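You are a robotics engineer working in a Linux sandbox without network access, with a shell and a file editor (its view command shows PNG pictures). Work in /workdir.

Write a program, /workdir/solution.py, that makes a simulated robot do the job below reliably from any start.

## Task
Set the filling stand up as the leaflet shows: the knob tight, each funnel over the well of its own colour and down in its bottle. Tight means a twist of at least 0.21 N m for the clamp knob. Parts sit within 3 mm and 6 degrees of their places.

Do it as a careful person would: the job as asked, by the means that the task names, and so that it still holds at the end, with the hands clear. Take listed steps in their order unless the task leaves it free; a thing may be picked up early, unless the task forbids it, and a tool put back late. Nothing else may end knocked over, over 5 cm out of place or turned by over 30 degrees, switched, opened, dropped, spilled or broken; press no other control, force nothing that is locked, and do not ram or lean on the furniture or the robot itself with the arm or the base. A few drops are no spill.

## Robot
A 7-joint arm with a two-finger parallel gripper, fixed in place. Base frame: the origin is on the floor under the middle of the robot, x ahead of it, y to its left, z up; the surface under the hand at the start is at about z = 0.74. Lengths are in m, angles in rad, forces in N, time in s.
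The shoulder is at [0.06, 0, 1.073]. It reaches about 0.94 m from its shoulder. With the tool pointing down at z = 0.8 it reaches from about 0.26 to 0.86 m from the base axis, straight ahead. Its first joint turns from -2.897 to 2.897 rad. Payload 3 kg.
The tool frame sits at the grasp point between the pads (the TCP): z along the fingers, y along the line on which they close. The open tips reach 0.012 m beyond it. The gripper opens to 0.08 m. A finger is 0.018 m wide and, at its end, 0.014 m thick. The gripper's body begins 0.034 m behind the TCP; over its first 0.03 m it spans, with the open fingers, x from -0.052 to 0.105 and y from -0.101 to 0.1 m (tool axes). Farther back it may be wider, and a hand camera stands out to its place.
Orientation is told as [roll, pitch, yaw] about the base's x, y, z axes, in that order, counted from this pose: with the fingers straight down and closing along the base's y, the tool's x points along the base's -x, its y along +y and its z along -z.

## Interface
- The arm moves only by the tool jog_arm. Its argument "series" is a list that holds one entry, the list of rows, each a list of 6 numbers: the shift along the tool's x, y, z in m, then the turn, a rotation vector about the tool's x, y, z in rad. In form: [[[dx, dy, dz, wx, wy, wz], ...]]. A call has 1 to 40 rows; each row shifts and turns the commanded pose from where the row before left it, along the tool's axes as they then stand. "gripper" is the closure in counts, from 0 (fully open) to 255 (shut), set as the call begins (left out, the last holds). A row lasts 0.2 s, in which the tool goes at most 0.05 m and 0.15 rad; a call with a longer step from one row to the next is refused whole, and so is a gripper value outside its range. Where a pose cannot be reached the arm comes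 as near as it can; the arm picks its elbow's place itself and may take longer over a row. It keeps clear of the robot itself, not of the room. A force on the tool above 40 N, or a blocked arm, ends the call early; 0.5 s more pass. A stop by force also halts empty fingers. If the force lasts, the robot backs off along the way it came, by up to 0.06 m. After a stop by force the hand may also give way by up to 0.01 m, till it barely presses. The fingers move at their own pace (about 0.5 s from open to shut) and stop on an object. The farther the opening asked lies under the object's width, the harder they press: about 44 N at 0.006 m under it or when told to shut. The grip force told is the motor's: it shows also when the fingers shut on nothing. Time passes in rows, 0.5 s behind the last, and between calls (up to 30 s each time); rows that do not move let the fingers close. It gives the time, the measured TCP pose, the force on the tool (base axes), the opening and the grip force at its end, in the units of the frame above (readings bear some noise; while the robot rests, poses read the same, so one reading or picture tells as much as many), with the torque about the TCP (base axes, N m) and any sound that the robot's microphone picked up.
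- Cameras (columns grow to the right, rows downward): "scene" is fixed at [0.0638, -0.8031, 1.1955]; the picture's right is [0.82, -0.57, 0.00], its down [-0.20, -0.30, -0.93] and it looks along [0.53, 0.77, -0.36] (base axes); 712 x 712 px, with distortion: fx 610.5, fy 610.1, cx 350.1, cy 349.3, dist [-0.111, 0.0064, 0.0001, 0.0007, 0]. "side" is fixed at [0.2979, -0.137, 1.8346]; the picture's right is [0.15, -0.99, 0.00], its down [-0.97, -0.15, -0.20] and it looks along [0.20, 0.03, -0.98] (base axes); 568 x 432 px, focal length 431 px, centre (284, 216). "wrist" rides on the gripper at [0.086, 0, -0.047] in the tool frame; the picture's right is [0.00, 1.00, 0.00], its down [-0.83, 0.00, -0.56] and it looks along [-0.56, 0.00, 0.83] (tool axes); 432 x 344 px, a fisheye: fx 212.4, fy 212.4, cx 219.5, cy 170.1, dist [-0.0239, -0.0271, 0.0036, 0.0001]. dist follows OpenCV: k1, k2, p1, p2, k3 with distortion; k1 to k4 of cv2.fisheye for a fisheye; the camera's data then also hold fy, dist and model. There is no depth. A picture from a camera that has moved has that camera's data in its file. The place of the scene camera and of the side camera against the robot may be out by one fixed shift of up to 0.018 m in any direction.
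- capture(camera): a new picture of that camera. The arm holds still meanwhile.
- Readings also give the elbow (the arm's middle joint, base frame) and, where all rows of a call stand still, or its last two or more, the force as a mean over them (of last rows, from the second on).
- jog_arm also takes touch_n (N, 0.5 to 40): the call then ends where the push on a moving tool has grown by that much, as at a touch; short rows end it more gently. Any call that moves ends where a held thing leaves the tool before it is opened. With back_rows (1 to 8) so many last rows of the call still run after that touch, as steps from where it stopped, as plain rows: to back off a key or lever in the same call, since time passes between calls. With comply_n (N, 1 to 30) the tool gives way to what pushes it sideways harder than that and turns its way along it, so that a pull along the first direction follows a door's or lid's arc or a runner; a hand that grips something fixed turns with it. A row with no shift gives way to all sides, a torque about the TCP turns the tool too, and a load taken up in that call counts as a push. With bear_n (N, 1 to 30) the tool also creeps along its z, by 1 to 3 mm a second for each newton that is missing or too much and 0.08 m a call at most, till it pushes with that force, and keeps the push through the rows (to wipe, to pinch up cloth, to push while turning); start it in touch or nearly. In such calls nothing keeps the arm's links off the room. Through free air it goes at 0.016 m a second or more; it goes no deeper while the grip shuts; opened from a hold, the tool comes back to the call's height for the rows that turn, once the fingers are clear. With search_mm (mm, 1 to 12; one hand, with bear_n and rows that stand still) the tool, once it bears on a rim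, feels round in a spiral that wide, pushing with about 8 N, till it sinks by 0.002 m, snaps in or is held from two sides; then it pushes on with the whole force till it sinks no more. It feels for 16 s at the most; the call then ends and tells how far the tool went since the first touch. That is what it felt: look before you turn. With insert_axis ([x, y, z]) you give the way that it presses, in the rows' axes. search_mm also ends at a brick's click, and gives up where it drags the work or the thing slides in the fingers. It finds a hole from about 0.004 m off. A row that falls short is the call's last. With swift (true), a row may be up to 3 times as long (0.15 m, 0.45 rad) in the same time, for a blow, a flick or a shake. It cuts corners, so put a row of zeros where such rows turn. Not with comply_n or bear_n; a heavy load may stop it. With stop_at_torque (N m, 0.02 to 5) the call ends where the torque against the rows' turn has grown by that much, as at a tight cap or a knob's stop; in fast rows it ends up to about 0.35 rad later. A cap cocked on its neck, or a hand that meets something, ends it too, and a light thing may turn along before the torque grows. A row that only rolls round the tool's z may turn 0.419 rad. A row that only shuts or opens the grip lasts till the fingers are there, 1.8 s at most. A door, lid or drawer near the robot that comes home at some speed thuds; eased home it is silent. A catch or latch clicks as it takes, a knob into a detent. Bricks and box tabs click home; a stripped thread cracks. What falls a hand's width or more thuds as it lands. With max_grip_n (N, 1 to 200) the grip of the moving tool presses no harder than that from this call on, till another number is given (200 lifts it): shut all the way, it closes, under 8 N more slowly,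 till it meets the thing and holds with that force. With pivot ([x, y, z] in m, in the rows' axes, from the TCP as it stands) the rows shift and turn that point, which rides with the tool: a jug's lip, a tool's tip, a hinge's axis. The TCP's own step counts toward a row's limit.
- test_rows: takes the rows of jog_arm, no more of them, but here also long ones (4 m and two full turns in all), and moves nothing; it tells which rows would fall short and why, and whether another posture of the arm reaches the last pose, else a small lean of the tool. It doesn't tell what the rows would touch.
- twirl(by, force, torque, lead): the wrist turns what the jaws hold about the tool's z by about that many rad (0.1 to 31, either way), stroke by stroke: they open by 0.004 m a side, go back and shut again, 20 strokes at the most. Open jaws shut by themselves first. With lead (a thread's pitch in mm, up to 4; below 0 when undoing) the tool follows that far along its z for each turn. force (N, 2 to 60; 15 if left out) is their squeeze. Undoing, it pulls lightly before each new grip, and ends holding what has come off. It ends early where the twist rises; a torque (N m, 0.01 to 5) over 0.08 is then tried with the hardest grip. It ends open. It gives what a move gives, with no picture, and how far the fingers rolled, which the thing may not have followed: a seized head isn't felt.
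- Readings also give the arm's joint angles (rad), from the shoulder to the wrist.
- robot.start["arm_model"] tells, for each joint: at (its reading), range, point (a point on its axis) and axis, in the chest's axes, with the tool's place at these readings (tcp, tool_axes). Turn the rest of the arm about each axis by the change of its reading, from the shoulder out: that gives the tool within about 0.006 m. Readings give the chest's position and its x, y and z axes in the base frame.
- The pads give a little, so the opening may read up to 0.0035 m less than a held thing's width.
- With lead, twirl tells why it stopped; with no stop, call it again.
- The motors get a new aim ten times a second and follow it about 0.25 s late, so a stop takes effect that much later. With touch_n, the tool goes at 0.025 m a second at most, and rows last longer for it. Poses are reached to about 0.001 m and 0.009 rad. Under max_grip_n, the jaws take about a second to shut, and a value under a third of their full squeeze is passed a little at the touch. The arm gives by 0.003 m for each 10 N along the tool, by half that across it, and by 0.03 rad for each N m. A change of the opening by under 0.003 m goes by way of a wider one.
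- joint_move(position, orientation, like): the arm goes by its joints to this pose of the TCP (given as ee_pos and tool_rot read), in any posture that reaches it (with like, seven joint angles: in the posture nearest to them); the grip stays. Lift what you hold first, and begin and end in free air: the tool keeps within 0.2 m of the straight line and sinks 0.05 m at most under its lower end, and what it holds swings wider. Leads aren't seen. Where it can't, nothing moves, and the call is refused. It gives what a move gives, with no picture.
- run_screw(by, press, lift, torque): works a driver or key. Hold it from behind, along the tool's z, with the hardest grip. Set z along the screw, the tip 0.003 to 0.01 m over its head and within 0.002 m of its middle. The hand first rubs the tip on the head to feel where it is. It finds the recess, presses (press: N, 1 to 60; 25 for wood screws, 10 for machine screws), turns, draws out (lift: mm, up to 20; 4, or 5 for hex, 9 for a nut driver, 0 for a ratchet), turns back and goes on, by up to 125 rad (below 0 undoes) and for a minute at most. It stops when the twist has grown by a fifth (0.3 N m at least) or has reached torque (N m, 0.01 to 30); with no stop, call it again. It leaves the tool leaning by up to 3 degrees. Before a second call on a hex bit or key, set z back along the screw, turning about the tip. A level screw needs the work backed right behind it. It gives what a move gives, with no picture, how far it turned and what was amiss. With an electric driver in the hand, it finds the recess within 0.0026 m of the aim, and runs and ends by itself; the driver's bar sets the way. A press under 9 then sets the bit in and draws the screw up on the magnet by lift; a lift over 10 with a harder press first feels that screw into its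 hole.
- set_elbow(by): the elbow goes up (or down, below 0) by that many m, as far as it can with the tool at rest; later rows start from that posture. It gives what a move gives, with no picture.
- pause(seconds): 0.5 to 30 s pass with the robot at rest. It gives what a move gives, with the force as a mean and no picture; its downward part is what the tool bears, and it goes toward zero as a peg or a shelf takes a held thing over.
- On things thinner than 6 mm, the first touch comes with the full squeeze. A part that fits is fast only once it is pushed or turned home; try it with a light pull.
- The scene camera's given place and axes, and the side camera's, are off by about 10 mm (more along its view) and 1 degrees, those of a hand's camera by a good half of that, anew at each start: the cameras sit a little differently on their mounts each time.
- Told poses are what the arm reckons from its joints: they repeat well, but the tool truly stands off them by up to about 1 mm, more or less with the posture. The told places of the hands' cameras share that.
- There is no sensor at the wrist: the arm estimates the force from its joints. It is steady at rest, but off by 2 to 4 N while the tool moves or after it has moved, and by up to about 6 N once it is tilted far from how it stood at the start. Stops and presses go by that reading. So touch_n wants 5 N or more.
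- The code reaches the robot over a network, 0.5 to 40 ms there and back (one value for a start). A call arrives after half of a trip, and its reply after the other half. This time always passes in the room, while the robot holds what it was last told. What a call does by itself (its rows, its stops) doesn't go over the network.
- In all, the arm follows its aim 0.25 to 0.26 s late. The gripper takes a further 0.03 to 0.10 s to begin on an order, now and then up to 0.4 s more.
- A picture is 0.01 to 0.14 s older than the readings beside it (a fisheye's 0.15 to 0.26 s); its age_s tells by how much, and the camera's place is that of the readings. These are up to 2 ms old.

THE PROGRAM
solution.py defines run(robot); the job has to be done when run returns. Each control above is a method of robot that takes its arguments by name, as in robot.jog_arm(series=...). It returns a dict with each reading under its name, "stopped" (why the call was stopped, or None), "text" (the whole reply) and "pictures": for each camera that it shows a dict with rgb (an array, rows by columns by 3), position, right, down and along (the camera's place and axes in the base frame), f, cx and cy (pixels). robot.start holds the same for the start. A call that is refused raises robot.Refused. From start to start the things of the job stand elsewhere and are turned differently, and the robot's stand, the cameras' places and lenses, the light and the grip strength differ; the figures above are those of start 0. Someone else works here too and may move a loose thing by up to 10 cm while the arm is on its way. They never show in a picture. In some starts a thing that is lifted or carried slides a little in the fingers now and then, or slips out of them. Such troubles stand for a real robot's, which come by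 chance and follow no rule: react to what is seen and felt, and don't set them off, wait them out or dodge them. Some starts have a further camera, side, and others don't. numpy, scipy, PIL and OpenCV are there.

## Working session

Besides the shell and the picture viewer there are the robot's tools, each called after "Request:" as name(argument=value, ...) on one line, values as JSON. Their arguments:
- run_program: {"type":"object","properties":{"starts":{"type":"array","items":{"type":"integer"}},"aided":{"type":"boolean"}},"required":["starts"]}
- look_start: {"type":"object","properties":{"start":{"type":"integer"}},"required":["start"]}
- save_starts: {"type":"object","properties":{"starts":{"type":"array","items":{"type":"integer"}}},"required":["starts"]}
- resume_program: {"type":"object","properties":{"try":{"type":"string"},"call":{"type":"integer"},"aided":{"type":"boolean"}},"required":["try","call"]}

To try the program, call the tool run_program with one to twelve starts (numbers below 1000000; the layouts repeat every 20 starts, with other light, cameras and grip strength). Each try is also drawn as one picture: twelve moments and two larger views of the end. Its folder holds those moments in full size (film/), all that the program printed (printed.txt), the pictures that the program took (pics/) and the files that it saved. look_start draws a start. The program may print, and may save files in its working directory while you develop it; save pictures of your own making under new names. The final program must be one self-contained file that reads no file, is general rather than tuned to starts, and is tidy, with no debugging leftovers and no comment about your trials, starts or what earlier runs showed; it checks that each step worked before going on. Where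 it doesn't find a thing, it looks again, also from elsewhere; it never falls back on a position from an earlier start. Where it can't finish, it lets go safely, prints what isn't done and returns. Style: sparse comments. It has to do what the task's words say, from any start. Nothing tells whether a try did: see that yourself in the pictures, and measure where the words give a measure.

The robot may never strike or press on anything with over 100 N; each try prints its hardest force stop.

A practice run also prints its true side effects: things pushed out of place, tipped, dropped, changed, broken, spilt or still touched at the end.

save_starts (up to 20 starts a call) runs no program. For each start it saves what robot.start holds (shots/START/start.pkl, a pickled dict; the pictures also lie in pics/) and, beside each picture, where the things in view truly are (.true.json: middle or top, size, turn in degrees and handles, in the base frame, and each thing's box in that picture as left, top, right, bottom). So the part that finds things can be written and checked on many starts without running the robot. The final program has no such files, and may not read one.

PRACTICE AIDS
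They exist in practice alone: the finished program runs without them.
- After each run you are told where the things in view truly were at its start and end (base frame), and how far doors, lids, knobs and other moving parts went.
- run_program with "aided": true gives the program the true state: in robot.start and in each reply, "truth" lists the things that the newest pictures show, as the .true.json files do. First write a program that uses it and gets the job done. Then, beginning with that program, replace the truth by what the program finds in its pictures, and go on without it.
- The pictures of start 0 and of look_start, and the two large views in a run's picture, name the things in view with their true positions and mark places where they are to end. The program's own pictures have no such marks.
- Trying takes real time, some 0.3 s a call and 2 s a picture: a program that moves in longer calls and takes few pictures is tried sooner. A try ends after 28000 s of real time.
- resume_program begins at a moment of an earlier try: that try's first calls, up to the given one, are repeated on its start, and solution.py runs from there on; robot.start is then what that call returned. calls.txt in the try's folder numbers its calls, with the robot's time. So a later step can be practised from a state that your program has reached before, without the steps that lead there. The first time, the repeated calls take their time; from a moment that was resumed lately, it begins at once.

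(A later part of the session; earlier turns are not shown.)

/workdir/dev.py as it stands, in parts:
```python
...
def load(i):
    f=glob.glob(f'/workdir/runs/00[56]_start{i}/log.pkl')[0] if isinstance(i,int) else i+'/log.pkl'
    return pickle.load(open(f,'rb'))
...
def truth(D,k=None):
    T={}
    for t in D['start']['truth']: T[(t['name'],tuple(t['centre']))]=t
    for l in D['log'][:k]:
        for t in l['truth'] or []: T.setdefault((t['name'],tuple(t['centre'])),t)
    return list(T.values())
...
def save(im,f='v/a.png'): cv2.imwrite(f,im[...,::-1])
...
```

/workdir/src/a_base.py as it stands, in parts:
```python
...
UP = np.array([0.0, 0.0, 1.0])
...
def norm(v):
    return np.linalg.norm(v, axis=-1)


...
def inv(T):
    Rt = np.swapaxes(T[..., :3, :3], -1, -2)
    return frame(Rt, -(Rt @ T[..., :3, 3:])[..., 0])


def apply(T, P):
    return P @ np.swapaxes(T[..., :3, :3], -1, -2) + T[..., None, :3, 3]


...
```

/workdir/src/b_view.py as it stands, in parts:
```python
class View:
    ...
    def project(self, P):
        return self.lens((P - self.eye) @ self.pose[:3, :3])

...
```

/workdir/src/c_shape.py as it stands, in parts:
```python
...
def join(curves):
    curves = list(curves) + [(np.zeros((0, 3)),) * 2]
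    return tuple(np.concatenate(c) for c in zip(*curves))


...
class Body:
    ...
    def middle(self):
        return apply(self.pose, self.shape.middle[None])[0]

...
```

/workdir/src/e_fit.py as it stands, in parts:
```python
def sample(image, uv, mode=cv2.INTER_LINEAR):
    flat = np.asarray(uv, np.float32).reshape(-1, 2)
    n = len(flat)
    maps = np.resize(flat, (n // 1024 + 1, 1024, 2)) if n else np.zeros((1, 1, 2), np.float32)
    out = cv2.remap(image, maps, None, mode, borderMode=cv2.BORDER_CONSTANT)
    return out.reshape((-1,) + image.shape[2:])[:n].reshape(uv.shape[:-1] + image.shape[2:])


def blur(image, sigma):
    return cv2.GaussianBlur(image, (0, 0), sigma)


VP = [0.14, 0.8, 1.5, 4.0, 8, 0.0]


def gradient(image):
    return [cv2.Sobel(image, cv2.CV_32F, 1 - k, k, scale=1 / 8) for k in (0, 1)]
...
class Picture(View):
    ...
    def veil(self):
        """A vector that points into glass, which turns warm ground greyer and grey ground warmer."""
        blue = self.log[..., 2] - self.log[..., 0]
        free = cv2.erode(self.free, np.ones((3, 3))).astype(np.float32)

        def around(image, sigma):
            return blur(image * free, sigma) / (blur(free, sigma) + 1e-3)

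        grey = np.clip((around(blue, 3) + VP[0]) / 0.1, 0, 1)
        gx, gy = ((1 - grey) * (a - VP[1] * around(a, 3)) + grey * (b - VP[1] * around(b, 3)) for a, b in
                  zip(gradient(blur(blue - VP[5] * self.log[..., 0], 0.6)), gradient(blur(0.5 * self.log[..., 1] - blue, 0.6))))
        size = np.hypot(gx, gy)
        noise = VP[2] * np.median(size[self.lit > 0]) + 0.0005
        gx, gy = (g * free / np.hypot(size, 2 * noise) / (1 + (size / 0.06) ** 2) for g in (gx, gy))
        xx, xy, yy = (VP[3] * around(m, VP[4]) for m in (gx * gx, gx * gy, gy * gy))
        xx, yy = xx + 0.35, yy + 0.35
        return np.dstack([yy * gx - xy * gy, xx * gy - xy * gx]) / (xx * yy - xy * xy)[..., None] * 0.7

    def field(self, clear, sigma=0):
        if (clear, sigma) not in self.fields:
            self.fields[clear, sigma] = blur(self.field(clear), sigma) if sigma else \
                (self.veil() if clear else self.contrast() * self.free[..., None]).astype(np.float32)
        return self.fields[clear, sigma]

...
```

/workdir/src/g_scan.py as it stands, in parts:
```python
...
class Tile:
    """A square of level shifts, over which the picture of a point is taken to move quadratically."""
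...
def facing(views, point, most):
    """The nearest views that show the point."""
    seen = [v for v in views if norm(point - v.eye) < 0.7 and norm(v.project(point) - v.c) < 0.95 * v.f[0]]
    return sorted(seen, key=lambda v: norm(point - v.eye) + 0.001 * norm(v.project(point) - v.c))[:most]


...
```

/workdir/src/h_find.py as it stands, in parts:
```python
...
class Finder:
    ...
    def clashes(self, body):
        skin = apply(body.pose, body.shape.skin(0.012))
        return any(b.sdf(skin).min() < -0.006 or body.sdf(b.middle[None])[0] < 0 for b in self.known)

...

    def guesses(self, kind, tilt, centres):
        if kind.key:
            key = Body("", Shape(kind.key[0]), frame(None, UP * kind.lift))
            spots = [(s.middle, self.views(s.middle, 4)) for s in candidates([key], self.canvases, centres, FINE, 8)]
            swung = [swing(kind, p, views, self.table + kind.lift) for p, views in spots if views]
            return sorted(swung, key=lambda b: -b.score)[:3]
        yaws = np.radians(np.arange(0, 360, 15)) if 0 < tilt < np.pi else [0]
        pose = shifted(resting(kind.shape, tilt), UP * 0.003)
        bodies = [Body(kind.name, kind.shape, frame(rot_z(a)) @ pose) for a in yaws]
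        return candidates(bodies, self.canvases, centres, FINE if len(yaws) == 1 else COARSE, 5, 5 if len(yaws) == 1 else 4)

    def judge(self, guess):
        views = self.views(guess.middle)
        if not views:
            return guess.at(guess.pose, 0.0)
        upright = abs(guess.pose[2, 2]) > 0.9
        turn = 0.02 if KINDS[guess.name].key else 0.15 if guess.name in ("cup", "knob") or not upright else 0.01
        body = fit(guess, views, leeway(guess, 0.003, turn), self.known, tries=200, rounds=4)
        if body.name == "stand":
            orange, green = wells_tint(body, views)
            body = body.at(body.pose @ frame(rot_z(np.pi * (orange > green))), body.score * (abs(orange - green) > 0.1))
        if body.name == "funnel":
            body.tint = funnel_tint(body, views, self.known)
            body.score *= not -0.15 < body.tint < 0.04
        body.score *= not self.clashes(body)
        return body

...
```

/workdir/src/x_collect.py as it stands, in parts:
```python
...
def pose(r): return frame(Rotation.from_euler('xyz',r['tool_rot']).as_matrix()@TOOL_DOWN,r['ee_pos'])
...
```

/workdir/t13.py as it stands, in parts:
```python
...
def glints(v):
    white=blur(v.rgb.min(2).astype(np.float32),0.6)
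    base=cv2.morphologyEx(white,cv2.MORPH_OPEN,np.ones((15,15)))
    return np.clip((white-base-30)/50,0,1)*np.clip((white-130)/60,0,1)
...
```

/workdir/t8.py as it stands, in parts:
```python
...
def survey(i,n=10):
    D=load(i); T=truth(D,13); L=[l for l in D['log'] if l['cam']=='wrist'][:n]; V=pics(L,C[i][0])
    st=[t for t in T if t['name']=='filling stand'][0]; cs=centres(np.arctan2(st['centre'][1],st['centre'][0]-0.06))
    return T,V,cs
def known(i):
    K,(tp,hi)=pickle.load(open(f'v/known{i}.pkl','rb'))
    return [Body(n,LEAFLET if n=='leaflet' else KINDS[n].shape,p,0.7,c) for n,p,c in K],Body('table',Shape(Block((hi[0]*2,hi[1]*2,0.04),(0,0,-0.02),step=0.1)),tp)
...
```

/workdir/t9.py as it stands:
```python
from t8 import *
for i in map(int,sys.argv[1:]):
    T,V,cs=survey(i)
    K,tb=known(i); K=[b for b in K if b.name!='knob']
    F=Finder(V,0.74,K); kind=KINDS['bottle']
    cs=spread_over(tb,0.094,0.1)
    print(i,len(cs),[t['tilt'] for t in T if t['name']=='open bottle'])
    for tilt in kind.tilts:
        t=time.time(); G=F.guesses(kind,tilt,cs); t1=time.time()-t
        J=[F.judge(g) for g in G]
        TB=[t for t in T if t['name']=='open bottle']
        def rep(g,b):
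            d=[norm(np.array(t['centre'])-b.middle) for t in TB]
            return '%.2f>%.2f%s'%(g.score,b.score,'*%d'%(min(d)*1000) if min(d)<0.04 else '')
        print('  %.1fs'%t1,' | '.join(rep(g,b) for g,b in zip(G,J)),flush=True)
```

```bash
cd /workdir && cat > t14.py <<'EOF'
from t8 import *
D=load(1)
for t in truth(D,13): print(t)
print({k:v for k,v in D['start'].items() if k not in('pictures','truth','text')})
for i in range(20):
    D=load(i); T={}
    for t in truth(D,13): T.setdefault(t['name'],[]).append(t)
    s=''
    for n,ts in T.items():
        if 'board' in n or 'leaf' in n: continue
        s+=' %s:'%n.split()[-1][:3]+','.join('%.2f/%d/%d'%(norm(np.array(t['centre'][:2])-[0.06,0]),round((t['centre'][2]-0.74)*1000),t['tilt']) for t in ts)
    print(i,s)
EOF
python3 t14.py
```

```text
{'name': 'filling stand', 'centre': [0.705, -0.074, 0.845], 'size': [0.21, 0.124, 0.211], 'yaw': -98.0, 'tilt': 0, 'foot_top_z': [0.74, 0.951]}
{'name': 'funnel bridge', 'centre': [0.566, 0.21, 0.765], 'size': [0.196, 0.052, 0.01], 'yaw': -98.0, 'tilt': 0, 'foot_top_z': [0.76, 0.77]}
{'name': 'open bottle', 'centre': [0.854, 0.289, 0.764], 'size': [0.05, 0.048, 0.154], 'yaw': 84.0, 'tilt': 90, 'foot_top_z': [0.73, 0.797]}
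{'name': 'filling funnel', 'centre': [0.82, -0.391, 0.762], 'size': [0.055, 0.058, 0.08], 'yaw': 71.0, 'tilt': 71, 'foot_top_z': [0.712, 0.812]}
{'name': 'strainer cup', 'centre': [0.488, -0.15, 0.756], 'size': [0.056, 0.056, 0.033], 'yaw': 66.0, 'tilt': 0, 'foot_top_z': [0.74, 0.773]}
{'name': 'open bottle', 'centre': [0.57, -0.001, 0.817], 'size': [0.05, 0.048, 0.154], 'yaw': 150.0, 'tilt': 0, 'foot_top_z': [0.74, 0.894]}
{'name': 'filling funnel', 'centre': [0.466, -0.313, 0.78], 'size': [0.055, 0.058, 0.08], 'yaw': 58.0, 'tilt': 0, 'foot_top_z': [0.74, 0.82]}
{'name': 'strainer cup', 'centre': [0.562, -0.384, 0.764], 'size': [0.056, 0.056, 0.033], 'yaw': 83.0, 'tilt': 0, 'foot_top_z': [0.748, 0.781]}
{'name': 'clamp knob', 'centre': [0.614, -0.504, 0.749], 'size': [0.03, 0.03, 0.018], 'yaw': 83.0, 'tilt': 0, 'foot_top_z': [0.74, 0.758]}
{'name': 'parts board', 'centre': [0.64, 0.199, 0.751], 'size': [0.22, 0.24, 0.022], 'yaw': -98.0, 'tilt': 0, 'foot_top_z': [0.74, 0.762]}
{'name': 'parts board', 'centre': [0.659, -0.354, 0.772], 'size': [0.22, 0.24, 0.064], 'yaw': -86.0, 'tilt': 0, 'foot_top_z': [0.74, 0.804]}
{'name': 'leaflet', 'centre': [0.917, -0.057, 0.873], 'size': [0.42, 0.193, 0.265], 'yaw': -92.0, 'tilt': 0, 'foot_top_z': [0.74, 1.005]}
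{'stopped': None, 't': 0.0, 'ee_pos': [0.4117, 0.1245, 1.0729], 'tool_rot': [0.0, 0.0, 0.0], 'wrist_force': [0.0, 0.0, 0.0], 'torque': [0.0, 0.0, 0.0], 'gripper_width': 0.08, 'finger_force': 0.0, 'joint angles': [0.314, -0.545, 0.023, 2.601, 0.014, 1.086, 0.328], 'elbow': [-0.029, -0.0271, 1.3859], 'chest position': [-0.0, -0.0001, 1.0729], 'chest axes': [[1.0, 0.0, 0.0], [0.0, 1.0, 0.0], [0.0, 0.0, 1.0]], 'arm_model': {'at': [0.31486, -0.54419, 0.02339, 2.60054, 0.01396, 1.08559, 0.32865], 'range': [[-2.86234, 2.86234], [-1.72788, 1.72788], [-2.86234, 2.86234], [0.10472, 3.03687], [-2.86234, 2.86234], [-0.57596, 3.12414], [-3.64774, 2.07694]], 'point': [[0.06, 0.0, 0.0], [0.06, 0.0, 0.0], [-0.0956, -0.0507, 0.2703], [-0.0291, -0.027, 0.3131], [0.3284, 0.0961, 0.2068], [0.3284, 0.0961, 0.2068], [0.4117, 0.1245, 0.0998]], 'axis': [[0.0, 0.0, 1.0], [-0.3097, 0.9508, 0.0], [-0.4923, -0.1604, 0.8555], [-0.3288, 0.9443, -0.0121], [0.8371, 0.2854, -0.4667], [-0.3226, 0.9465, 0.0002], [-0.0004, 0.0, -1.0]], 'slides': [False, False, False, False, False, False, False], 'tcp': [0.4117, 0.1245, -0.0003], 'tool_axes': [[-1.0, 0.0001, 0.0004], [0.0001, 1.0, 0.0], [-0.0004, 0.0, -1.0]]}}
0  sta:0.40/105/0 bri:0.55/25/0 bot:0.71/85/0,0.54/77/0 fun:0.50/40/0,0.53/40/0 cup:0.66/24/0,0.71/24/0 kno:0.85/9/0
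1  sta:0.65/105/0 bri:0.55/25/0 bot:0.84/24/90,0.51/77/0 fun:0.85/22/71,0.51/40/0 cup:0.45/16/0,0.63/24/0 kno:0.75/9/0
2  sta:0.73/105/0 bri:0.69/25/0 bot:0.80/77/0,0.87/85/0 fun:0.84/23/75,0.76/48/0 cup:0.52/16/0,0.65/16/0 kno:0.52/9/0
3  sta:0.61/105/0,0.55/105/0 bri:0.78/25/0 bot:0.79/85/0,0.49/77/0 fun:0.58/48/0,0.83/40/0 cup:0.72/16/0,0.49/16/0 kno:0.71/17/0
4  sta:0.53/105/0 bri:0.54/25/0 bot:0.42/77/0,0.68/85/0 fun:0.88/40/0,0.69/48/0 cup:0.54/16/0,0.75/24/0 kno:0.69/9/0
5  sta:0.48/105/0 bri:0.57/25/0 bot:0.67/77/0,0.81/77/0 fun:0.87/40/0,0.60/48/0 cup:0.77/16/0,0.44/16/0 kno:0.66/17/0
6  sta:0.50/105/0 bri:0.53/25/0 bot:0.65/77/0,0.37/77/0 fun:0.80/48/0,0.76/48/0 cup:0.67/21/12,0.68/16/0 kno:0.45/9/0
7  sta:0.47/105/0,0.45/105/0 bri:0.63/25/0 bot:0.84/24/90,0.52/77/0 fun:0.60/40/0,0.59/48/0 cup:0.80/16/0,0.70/16/0 kno:0.70/17/0
8  sta:0.38/105/0 bri:0.61/25/0 bot:0.88/24/90,0.70/85/0 fun:0.56/48/0,0.55/40/0 cup:0.53/16/0,0.64/24/0 kno:0.64/17/0
9  sta:0.64/105/0 bri:0.76/25/0 bot:0.72/34/82,0.57/77/0 fun:0.61/48/0,0.77/40/0 cup:0.78/16/0,0.54/24/0 kno:0.52/9/0
10  sta:0.65/105/0 bri:0.65/25/0 bot:0.77/77/0,0.71/77/0 fun:0.76/48/0,0.58/40/0 cup:0.65/24/0,0.69/16/0 kno:0.42/9/0
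11  sta:0.54/105/0 bri:0.50/25/0 bot:0.59/85/0,0.68/24/89 fun:0.83/48/0,0.52/40/0 cup:0.71/24/0,0.67/16/0 kno:0.71/9/0
12  sta:0.54/105/0 bri:0.54/25/0 bot:0.76/24/90,0.40/77/0 fun:0.89/40/0,0.65/48/0 cup:0.51/16/0,0.69/16/0 kno:0.43/9/0
13  sta:0.56/105/0 bri:0.57/25/0 bot:0.86/24/90,0.46/77/0 fun:0.86/40/0,0.75/40/0 cup:0.54/16/0,0.46/16/0 kno:0.68/9/0
14  sta:0.62/105/0 bri:0.81/25/0 bot:0.75/77/0,0.83/77/0 fun:0.85/40/0,0.77/23/75 cup:0.80/23/21,0.64/24/0 kno:0.69/9/0
15  sta:0.61/105/0 bri:0.53/25/0 bot:0.79/77/0,0.73/24/90 fun:0.89/40/0,0.73/40/0 cup:0.48/16/0,0.65/24/0 kno:0.63/10/9
16  sta:0.46/105/0 bri:0.61/25/0 bot:0.88/24/90,0.66/77/0 fun:0.80/48/0,0.77/40/0 cup:0.66/16/0,0.72/24/0 kno:0.77/9/0
17  sta:0.44/105/0 bri:0.53/25/0 bot:0.80/24/90,0.72/24/90 fun:0.59/40/0,0.74/48/0 cup:0.54/24/0,0.69/21/13 kno:0.56/9/0
18  sta:0.53/105/0 bri:0.59/25/0 bot:0.52/77/0,0.67/77/0 fun:0.62/48/0,0.86/40/0 cup:0.52/23/19,0.40/16/0 kno:0.60/17/0
19  sta:0.66/105/0 bri:0.60/25/0 bot:0.78/85/0,0.76/77/0 fun:0.89/22/73,0.65/48/0 cup:0.74/23/18,0.54/16/0 kno:0.49/9/0
```

```bash
cd /workdir && cat > t15.py <<'EOF'
from t8 import *
for i in range(20):
    K,tb=known(i); B=[b for b in K if b.name=='tube board'][0]
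    print(i,' '.join('%s(az %.2f z%.0f %s)'%(b.name[:3],b.pose[2,2],(b.pose[2,3]-0.74)*1000,(apply(inv(B.pose),b.middle[None])[0,:2]*1000).round().astype(int)) for b in K if b.name in('funnel','cup')))
ims=[]
for i in (0,3,13,2,8,12):
    T,V,cs=survey(i,13)
    for t in T:
        if t['name']!='filling funnel': continue
        c=np.array(t['centre']); vs=facing(V,c,3)
        for v in vs:
            uv=v.project(c); s=0.09*v.f[0]/norm(c-v.eye); n=250
            A=np.array([[n/2/s,0,n/2-uv[0]*n/2/s],[0,n/2/s,n/2-uv[1]*n/2/s]])
            ims.append(cv2.warpAffine(v.rgb,A,(n,n),flags=cv2.INTER_CUBIC))
save(np.vstack([np.hstack(ims[k:k+6]) for k in range(0,24,6)]))
EOF
python3 t15.py
```

```text
0 fun(az 1.00 z3 [  66 -232]) fun(az 1.00 z3 [ -55 -169]) cup(az 1.00 z9 [-109   29]) cup(az 1.00 z9 [31 18])
1 fun(az 1.00 z3 [ -52 -190]) fun(az 0.29 z12 [ 46 160]) cup(az 1.00 z2 [-213 -157]) cup(az 1.00 z9 [ 24 -97])
2 fun(az 1.00 z12 [-61  12]) fun(az 0.24 z16 [115  24]) cup(az 1.00 z3 [-164 -210]) cup(az 1.00 z1 [  89 -182])
3 fun(az 1.00 z3 [ 44 159]) fun(az 1.00 z7 [  99 -104]) cup(az 1.00 z4 [   8 -175]) cup(az 1.00 z7 [-206   35])
4 fun(az 1.00 z12 [-37 -27]) fun(az 1.00 z5 [171  63]) cup(az 0.99 z1 [ -14 -237]) cup(az 0.99 z8 [ 87 -46])
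5 fun(az 1.00 z11 [-66 -49]) fun(az 1.00 z2 [ 79 181]) cup(az 1.00 z1 [-153 -187]) cup(az 1.00 z1 [192 -28])
6 fun(az 1.00 z7 [28 31]) fun(az 1.00 z10 [-105   65]) cup(az 0.97 z5 [-130  -19]) cup(az 1.00 z-3 [  53 -160])
7 fun(az 1.00 z2 [  17 -171]) fun(az 1.00 z9 [-107 -114]) cup(az 1.00 z1 [-316   36]) cup(az 1.00 z-1 [-151  112])
8 fun(az 1.00 z3 [-411  -99]) fun(az 1.00 z10 [-87 -76]) cup(az 1.00 z10 [ 18 -27]) cup(az 1.00 z1 [-307  -97])
9 fun(az 1.00 z9 [51  9]) fun(az 1.00 z2 [ 24 168]) cup(az 1.00 z7 [ 82 -63]) cup(az 1.00 z4 [146 161])
10 fun(az 1.00 z2 [  33 -174]) fun(az 1.00 z10 [51 20]) cup(az 1.00 z8 [-17 -74]) cup(az 1.00 z1 [ 159 -134])
11 fun(az 1.00 z2 [-200 -125]) fun(az 1.00 z9 [109  44]) cup(az 1.00 z6 [-55  13]) cup(az 1.00 z0 [ 124 -202])
12 fun(az 1.00 z9 [-5 -4]) fun(az 1.00 z4 [ 26 244]) cup(az 0.99 z5 [  25 -188]) cup(az 0.98 z0 [193 -98])
13 fun(az 1.00 z0 [149  -9]) fun(az 1.00 z2 [ 15 195]) cup(az 1.00 z-1 [ -74 -202]) cup(az 1.00 z-1 [  24 -176])
14 fun(az 1.00 z2 [ 13 157]) fun(az 0.24 z13 [-133   77]) cup(az 1.00 z8 [ 20 -53]) cup(az 0.91 z6 [116  94])
15 fun(az 1.00 z2 [164 -96]) fun(az 1.00 z2 [154 121]) cup(az 1.00 z0 [-151 -172]) cup(az 1.00 z7 [-29 -40])
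16 fun(az 1.00 z4 [91 10]) fun(az 1.00 z4 [-392  194]) cup(az 0.99 z5 [-270   55]) cup(az 0.99 z9 [ 69 -93])
17 fun(az 1.00 z1 [  84 -166]) fun(az 1.00 z9 [94 18]) cup(az 1.00 z9 [ -88 -105]) cup(az 0.97 z3 [127 -74])
18 fun(az 1.00 z11 [-95  -3]) fun(az 1.00 z-0 [ 53 204]) cup(az 1.00 z0 [ -97 -230]) cup(az 0.95 z7 [-118  -99])
19 fun(az 1.00 z9 [  22 -115]) fun(az 0.25 z15 [ 20 160]) cup(az 1.00 z4 [ -89 -175]) cup(az 0.93 z6 [121 -68])
```

View /workdir/v/a.png

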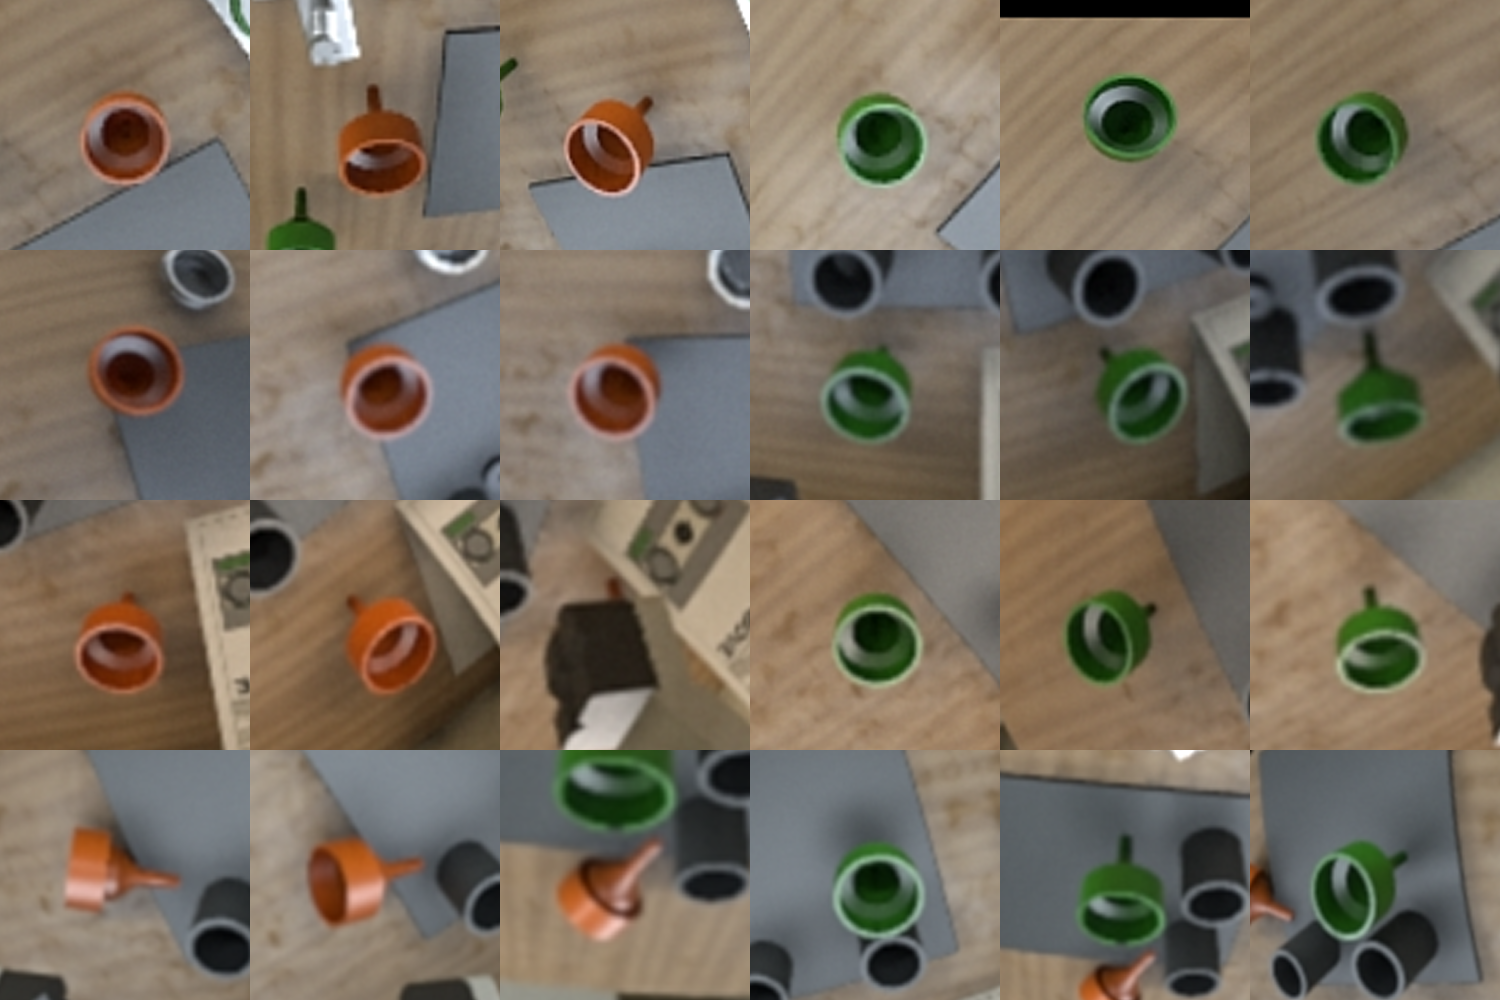

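```bash
cd /workdir && python3 - <<'EOF'
import re
s=open('src/e_fit.py').read()
s=s.replace('''VP = [0.14, 0.8, 1.5, 4.0, 8, 0.0]


''','')
s=s.replace("VP[0]","0.14").replace("VP[1]","0.8").replace("blue - VP[5] * self.log[..., 0]","blue").replace("VP[2]","1.5").replace("VP[3]","4").replace("VP[4]","8")
s=s.replace('''    def field(self, clear, sigma=0):''','''    def glints(self):
        """For each pixel, how far off the nearest small white highlight is."""
        if "glints" not in self.fields:
            white = blur(self.rgb.min(2).astype(np.float32), 0.6)
            ground = cv2.morphologyEx(white, cv2.MORPH_OPEN, np.ones((17, 17)))
            spots = (white > np.maximum(ground + 55, 160)) * cv2.erode(self.free, np.ones((3, 3)))
            self.fields["glints"] = np.minimum(cv2.distanceTransform(1 - spots, cv2.DIST_L2, 3), 500)
        return self.fields["glints"]

    def field(self, clear, sigma=0):''')
open('src/e_fit.py','w').write(s)
s=open('src/h_find.py').read()
s=s.replace('''    def guesses(self, kind, tilt, centres):
''','''    def glitter(self, P):
        """For each row of points, the share of the views in which a highlight lies near one of them."""
        total, count = 0.0, 8.0
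        for v in self.canvases:
            far, uv = norm(P - v.eye), v.project(P)
            weight = (sample(blur(v.free.astype(np.float32), 3), uv) * (far < 0.6) / far ** 2).mean(1)
            miss = np.where(sample(v.lit, uv) > 0, sample(v.glints(), uv) * far / v.f[0], 1).min(1)
            total, count = total + weight * np.exp(-(miss / 0.025) ** 4), count + weight
        return total / count

    def sparkling(self, centres, lying):
        """The few places near the centres where glass catches the light."""
        P = (centres[:, None] + Tile(0.048, 12).shifts).reshape(-1, 3)
        score, peaks = self.glitter(P[:, None] + UP * (0.045 if lying else 0.118)), []
        for k in np.argsort(-score)[:600]:
            if score[k] > 0.12 and len(peaks) < 4 and all(norm(P[k] - p) > 0.06 for p in peaks):
                peaks.append(P[k])
        around = Tile(0.09, 2).shifts if lying else np.zeros((1, 3))
        return (np.reshape(peaks, (-1, 1, 3)) + around).reshape(-1, 3)

    def guesses(self, kind, tilt, centres):
        if kind.name == "bottle":
            centres = self.sparkling(centres, tilt > 0)
''')
s=s.replace('''        body.score *= not self.clashes(body)''','''        if body.name == "bottle":
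            heights = [0.118] if upright else np.arange(0.01, 0.13, 0.015)
            body.shine = self.glitter(apply(body.pose, np.outer(heights, UP))[None] + UP * 0.02 * (not upright))[0]
        body.score *= not self.clashes(body)''')
open('src/h_find.py','w').write(s)
EOF
sed -i "s/return '%.2f>%.2f%s'%(g.score,b.score,/return '%.2f>%.2f+%.2f%s'%(g.score,b.score,getattr(b,'shine',0),/" t9.py
export OMP_NUM_THREADS=1 OPENBLAS_NUM_THREADS=1
python3 t9.py 0 1 2 3 4 5 6 7 8 9 > v/o1.txt 2>&1 &  python3 t9.py 10 11 12 13 14 15 16 17 18 19 > v/o2.txt 2>&1; wait; cat v/o1.txt v/o2.txt
```

```text
0 104 [0, 0]
  0.3s 0.15>0.26+0.58*2 | 0.13>0.19+0.67*6 | 0.06>0.09+0.31 | 0.06>0.09+0.28 | 0.06>0.09+0.61*26
  1.3s 0.11>0.15+0.00 | 0.09>0.15+0.00 | 0.09>0.15+0.00 | 0.09>0.10+0.43 | 0.08>0.16+0.16
1 104 [90, 0]
  0.4s 0.08>0.12+0.00 | 0.08>0.13+0.54*7 | 0.07>0.12+0.08 | 0.06>0.14+0.00 | 0.06>0.09+0.02*38
  1.4s 0.15>0.23+0.65*6 | 0.12>0.25+0.68*36 | 0.10>0.21+0.64*26 | 0.09>0.13+0.56 | 0.09>0.15+0.32
2 104 [0, 0]
  0.3s 0.25>0.34+0.78*4 | 0.18>0.30+0.65*2 | 0.06>0.09+0.06 | 0.06>0.09+0.00*39 | 0.06>0.07+0.14*39
  1.4s 0.11>0.15+0.12 | 0.11>0.19+0.00 | 0.09>0.16+0.00 | 0.09>0.17+0.00 | 0.09>0.17+0.26
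3 104 [0, 0]
  0.3s 0.13>0.19+0.62*5 | 0.10>0.14+0.23*4 | 0.07>0.11+0.63*34 | 0.06>0.07+0.16*32 | 0.06>0.10+0.19
  1.2s 0.10>0.21+0.00 | 0.08>0.10+0.11 | 0.08>0.12+0.00 | 0.07>0.09+0.00 | 0.07>0.10+0.10
4 104 [0, 0]
  0.3s 0.22>0.35+0.74*3 | 0.13>0.21+0.79*2 | 0.06>0.08+0.00 | 0.06>0.08+0.21 | 0.06>0.13+0.68*26
  1.5s 0.11>0.18+0.00 | 0.10>0.19+0.63 | 0.10>0.15+0.00 | 0.09>0.17+0.00 | 0.09>0.16+0.00
5 104 [0, 0]
  0.4s 0.25>0.35+0.45*4 | 0.15>0.24+0.77*1 | 0.08>0.13+0.00 | 0.07>0.10+0.00 | 0.07>0.07+0.00
  1.4s 0.14>0.24+0.28 | 0.13>0.20+0.00 | 0.12>0.19+0.00 | 0.12>0.23+0.00 | 0.12>0.20+0.00
6 104 [0, 0]
  0.3s 0.24>0.35+0.51*2 | 0.07>0.13+0.76*4 | 0.07>0.12+0.37*31 | 0.06>0.10+0.00 | 0.06>0.13+0.00
  1.5s 0.09>0.09+0.00 | 0.09>0.15+0.30 | 0.08>0.12+0.44 | 0.08>0.09+0.00 | 0.08>0.17+0.00
7 104 [90, 0]
  0.3s 0.10>0.17+0.65*1 | 0.05>0.09+0.00 | 0.05>0.08+0.12 | 0.05>0.08+0.01 | 0.05>0.08+0.00
  1.4s 0.15>0.32+0.42*37 | 0.14>0.39+0.45*2 | 0.13>0.18+0.36 | 0.12>0.20+0.24*39 | 0.10>0.12+0.00
8 104 [90, 0]
  0.3s 0.07>0.14+0.56*3 | 0.06>0.08+0.05 | 0.06>0.07+0.00 | 0.06>0.08+0.25 | 0.05>0.06+0.30
  1.5s 0.21>0.33+0.65*4 | 0.18>0.28+0.65*33 | 0.12>0.22+0.00 | 0.11>0.23+0.60*30 | 0.11>0.15+0.65
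9 104 [82, 0]
  0.3s 0.11>0.21+0.37*2 | 0.07>0.11+0.04 | 0.06>0.08+0.00 | 0.06>0.10+0.18 | 0.06>0.07+0.20
  1.1s 0.20>0.30+0.53*4 | 0.18>0.27+0.50*34 | 0.14>0.22+0.47*35 | 0.14>0.18+0.40 | 0.12>0.19+0.00
10 104 [0, 0]
  0.3s 0.27>0.39+0.73*3 | 0.10>0.16+0.59*1 | 0.06>0.09+0.00*39 | 0.06>0.07+0.01*39 | 0.06>0.08+0.15*39
  1.4s 0.10>0.12+0.00 | 0.10>0.17+0.00 | 0.09>0.12+0.00 | 0.09>0.17+0.20 | 0.08>0.15+0.38
11 104 [0, 89]
  0.3s 0.16>0.32+0.75*4 | 0.10>0.12+0.06 | 0.06>0.11+0.25 | 0.06>0.07+0.53 | 0.06>0.09+0.31
  1.4s 0.18>0.28+0.81*1 | 0.14>0.18+0.53 | 0.14>0.00+0.31 | 0.12>0.18+0.00 | 0.10>0.17+0.81*34
12 104 [90, 0]
  0.3s 0.19>0.29+0.75*5 | 0.08>0.11+0.43 | 0.06>0.08+0.39*36 | 0.06>0.06+0.00 | 0.06>0.06+0.13
  1.5s 0.14>0.00+0.00 | 0.13>0.19+0.00 | 0.12>0.19+0.70*5 | 0.12>0.19+0.49 | 0.11>0.23+0.03
13 104 [90, 0]
  0.4s 0.20>0.31+0.73*4 | 0.07>0.11+0.00 | 0.07>0.13+0.00 | 0.06>0.11+0.00 | 0.06>0.08+0.02
  1.1s 0.13>0.22+0.65*13 | 0.11>0.24+0.61*26 | 0.11>0.29+0.69*37 | 0.09>0.19+0.66 | 0.07>0.11+0.23
14 104 [0, 0]
  0.4s 0.24>0.34+0.58*2 | 0.18>0.25+0.20*0 | 0.07>0.10+0.05*35 | 0.07>0.07+0.05 | 0.07>0.08+0.02
  1.1s 0.11>0.18+0.01 | 0.10>0.11+0.00 | 0.10>0.15+0.00 | 0.09>0.10+0.01 | 0.09>0.15+0.17
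15 104 [0, 90]
  0.4s 0.26>0.36+0.75*3 | 0.08>0.14+0.29 | 0.08>0.07+0.07 | 0.08>0.09+0.03 | 0.07>0.12+0.29
  1.5s 0.28>0.41+0.60*3 | 0.23>0.33+0.58*33 | 0.16>0.22+0.54 | 0.10>0.16+0.40*29 | 0.10>0.17+0.13
16 104 [90, 0]
  0.3s 0.14>0.19+0.67*4 | 0.09>0.10+0.30 | 0.07>0.11+0.01 | 0.07>0.06+0.02 | 0.06>0.08+0.08
  1.5s 0.23>0.35+0.64*4 | 0.19>0.27+0.65*33 | 0.12>0.18+0.00 | 0.11>0.15+0.60*29 | 0.11>0.19+0.65
17 104 [90, 90]
  0.3s 0.10>0.11+0.00 | 0.08>0.10+0.00 | 0.07>0.09+0.00 | 0.06>0.07+0.23 | 0.06>0.07+0.02
  1.5s 0.22>0.31+0.53*1 | 0.17>0.22+0.53*34 | 0.14>0.19+0.33*35 | 0.14>0.20+0.69*7 | 0.13>0.22+0.00
18 104 [0, 0]
  0.3s 0.15>0.22+0.50*4 | 0.09>0.15+0.66*3 | 0.08>0.06+0.00 | 0.07>0.10+0.06 | 0.07>0.06+0.05
  1.5s 0.10>0.15+0.00 | 0.08>0.15+0.07 | 0.08>0.14+0.05 | 0.08>0.11+0.00 | 0.08>0.16+0.01
19 104 [0, 0]
  0.4s 0.13>0.32+0.76*7 | 0.07>0.10+0.00 | 0.07>0.11+0.26 | 0.07>0.09+0.00 | 0.06>0.06+0.00
  1.4s 0.10>0.12+0.09 | 0.09>0.13+0.21 | 0.09>0.11+0.19 | 0.09>0.13+0.13 | 0.09>0.12+0.00
```

```bash
cd /workdir && cat run2.py | head -60; sed -n 1,12p runs/008_start6/calls.txt | cut -c1-260; python3 - <<'EOF'
import sys; sys.path.insert(0,'/workdir')
from t8 import *
ims=[]
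for i in (0,3,5,7,8,11,15,18):
    T,V,cs=survey(i,13)
    for t in T:
        if t['name']!='clamp knob': continue
        c=np.array(t['centre']); vs=facing(V,c,4)
        for v in vs:
            uv=v.project(c); s=0.05*v.f[0]/norm(c-v.eye); n=200
            A=np.array([[n/2/s,0,n/2-uv[0]*n/2/s],[0,n/2/s,n/2-uv[1]*n/2/s]])
            ims.append(cv2.warpAffine(v.rgb,A,(n,n),flags=cv2.INTER_CUBIC))
save(np.vstack([np.hstack(ims[k:k+8]) for k in range(0,32,8)]))
EOF
```

```text
def run(robot):
    a=A(robot)
    c=np.array([0.453,-0.059]); y0=np.radians(8)
    for yaw,pitch,z,off in ((0,0,0.975,0),(1.57,0,0.975,0),(-1.57,0,0.975,0),(0.7,0.5,1.0,0.03),(-0.7,0.5,1.0,0.03),(0,-0.35,0.99,-0.02),(0,0.6,1.0,0.04),(2.4,0.3,1.0,0),(-2.2,0.3,1.0,0)):
        p=c+off*np.array([np.cos(y0+yaw),np.sin(y0+yaw)])
        if a.jm(at([p[0],p[1],z+0.05],y0+yaw,pitch)):
            a.go(at([p[0],p[1],z],y0+yaw,pitch)); a.cap(tag='S'); a.go(at([p[0],p[1],z+0.05],y0+yaw,pitch))
    a.jm(at([0.5,0.2,1.05],0.55))
    for yaw,pitch,p in ((0.55,0.5,[0.58,0.235,0.85]),(0.55,0,[0.56,0.225,0.80]),(0.55,-0.3,[0.50,0.19,0.82]),(2.1,0,[0.52,0.2,0.84])):
        a.go(at(p,yaw,pitch)); a.cap(tag='bridge')
    a.go(at([0.5,0.2,1.05],0.55))
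    S=[0.25,-0.53,1.07]
    def show(tag,yaws):
        for y in yaws:
            a.jm(at(S,y)); a.cap('scene',tag)
        a.cap(tag=tag)
    show('hand',(-0.6,0.97,-2.17))
    for g in (128,255,0):
        a.go(pose(a.r),gripper=g); a.cap(tag='fingers'); print(g,a.r['gripper_width'],a.r['finger_force']); a.cap('scene','fingers')
    for tag,p,yaw,pitch in (('bottle',[0.599,-0.011,0.884],0,0),('funnel',[0.487,-0.265,0.81],-0.5,0),('cup',[0.686,-0.211,0.779],0.3,0),('bridge',[0.56,0.225,0.768],np.radians(32-90),0),('knob',[0.833,-0.347,0.754],-0.3,-0.35)):
        if tag=='bottle': yaw=1.3
        T=at(p,yaw,pitch)
        a.jm(at([0.6*np.cos(np.arctan2(p[1],p[0])),0.6*np.sin(np.arctan2(p[1],p[0])),1.14],yaw,pitch))
        a.go(shifted(T,[0,0,0.1])); a.go(T); a.cap(tag=tag+'_pre'); f0=a.r['wrist_force']
        a.go(T,gripper=255,max_grip_n=25); a.cap(tag=tag+'_grip'); print(tag,a.r['text'])
        a.go(shifted(T,[0,0,0.1])); a.cap(tag=tag+'_lift'); print(f0,a.r['wrist_force'],a.r['gripper_width'])
        H=at([0.6*np.cos(np.arctan2(p[1],p[0])),0.6*np.sin(np.arctan2(p[1],p[0])),1.18],yaw,pitch)
        a.go(H)
        S=[0.25,-0.53,1.14 if tag=='bottle' else 1.09]
        for y,pt in ((-0.6,0),(0.97,0),(0.97,-0.6)):
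            a.jm(at(S,y,pt)); a.cap('scene',tag)
        a.cap(tag=tag+'_held')
        a.jm(H); a.go(shifted(T,[0,0,0.1])); a.go(shifted(T,[0,0,0.01])); a.go(shifted(T,[0,0,-0.005]),touch_n=6); print(a.r['text'])
        a.go(pose(a.r),gripper=0); a.go(shifted(T,[0,0,0.1])); a.go(H)
    pickle.dump(dict(start=robot.start,log=a.log),open('log.pkl','wb'))
1 4.7 s joint_move
2 6.2 s jog_arm
3 7.2 s pause
4 7.3 s capture
5 8.4 s jog_arm
6 9.4 s pause
7 9.4 s capture
8 11.6 s jog_arm
9 12.7 s pause
10 12.7 s capture
11 14.4 s jog_arm
12 15.4 s pause
```

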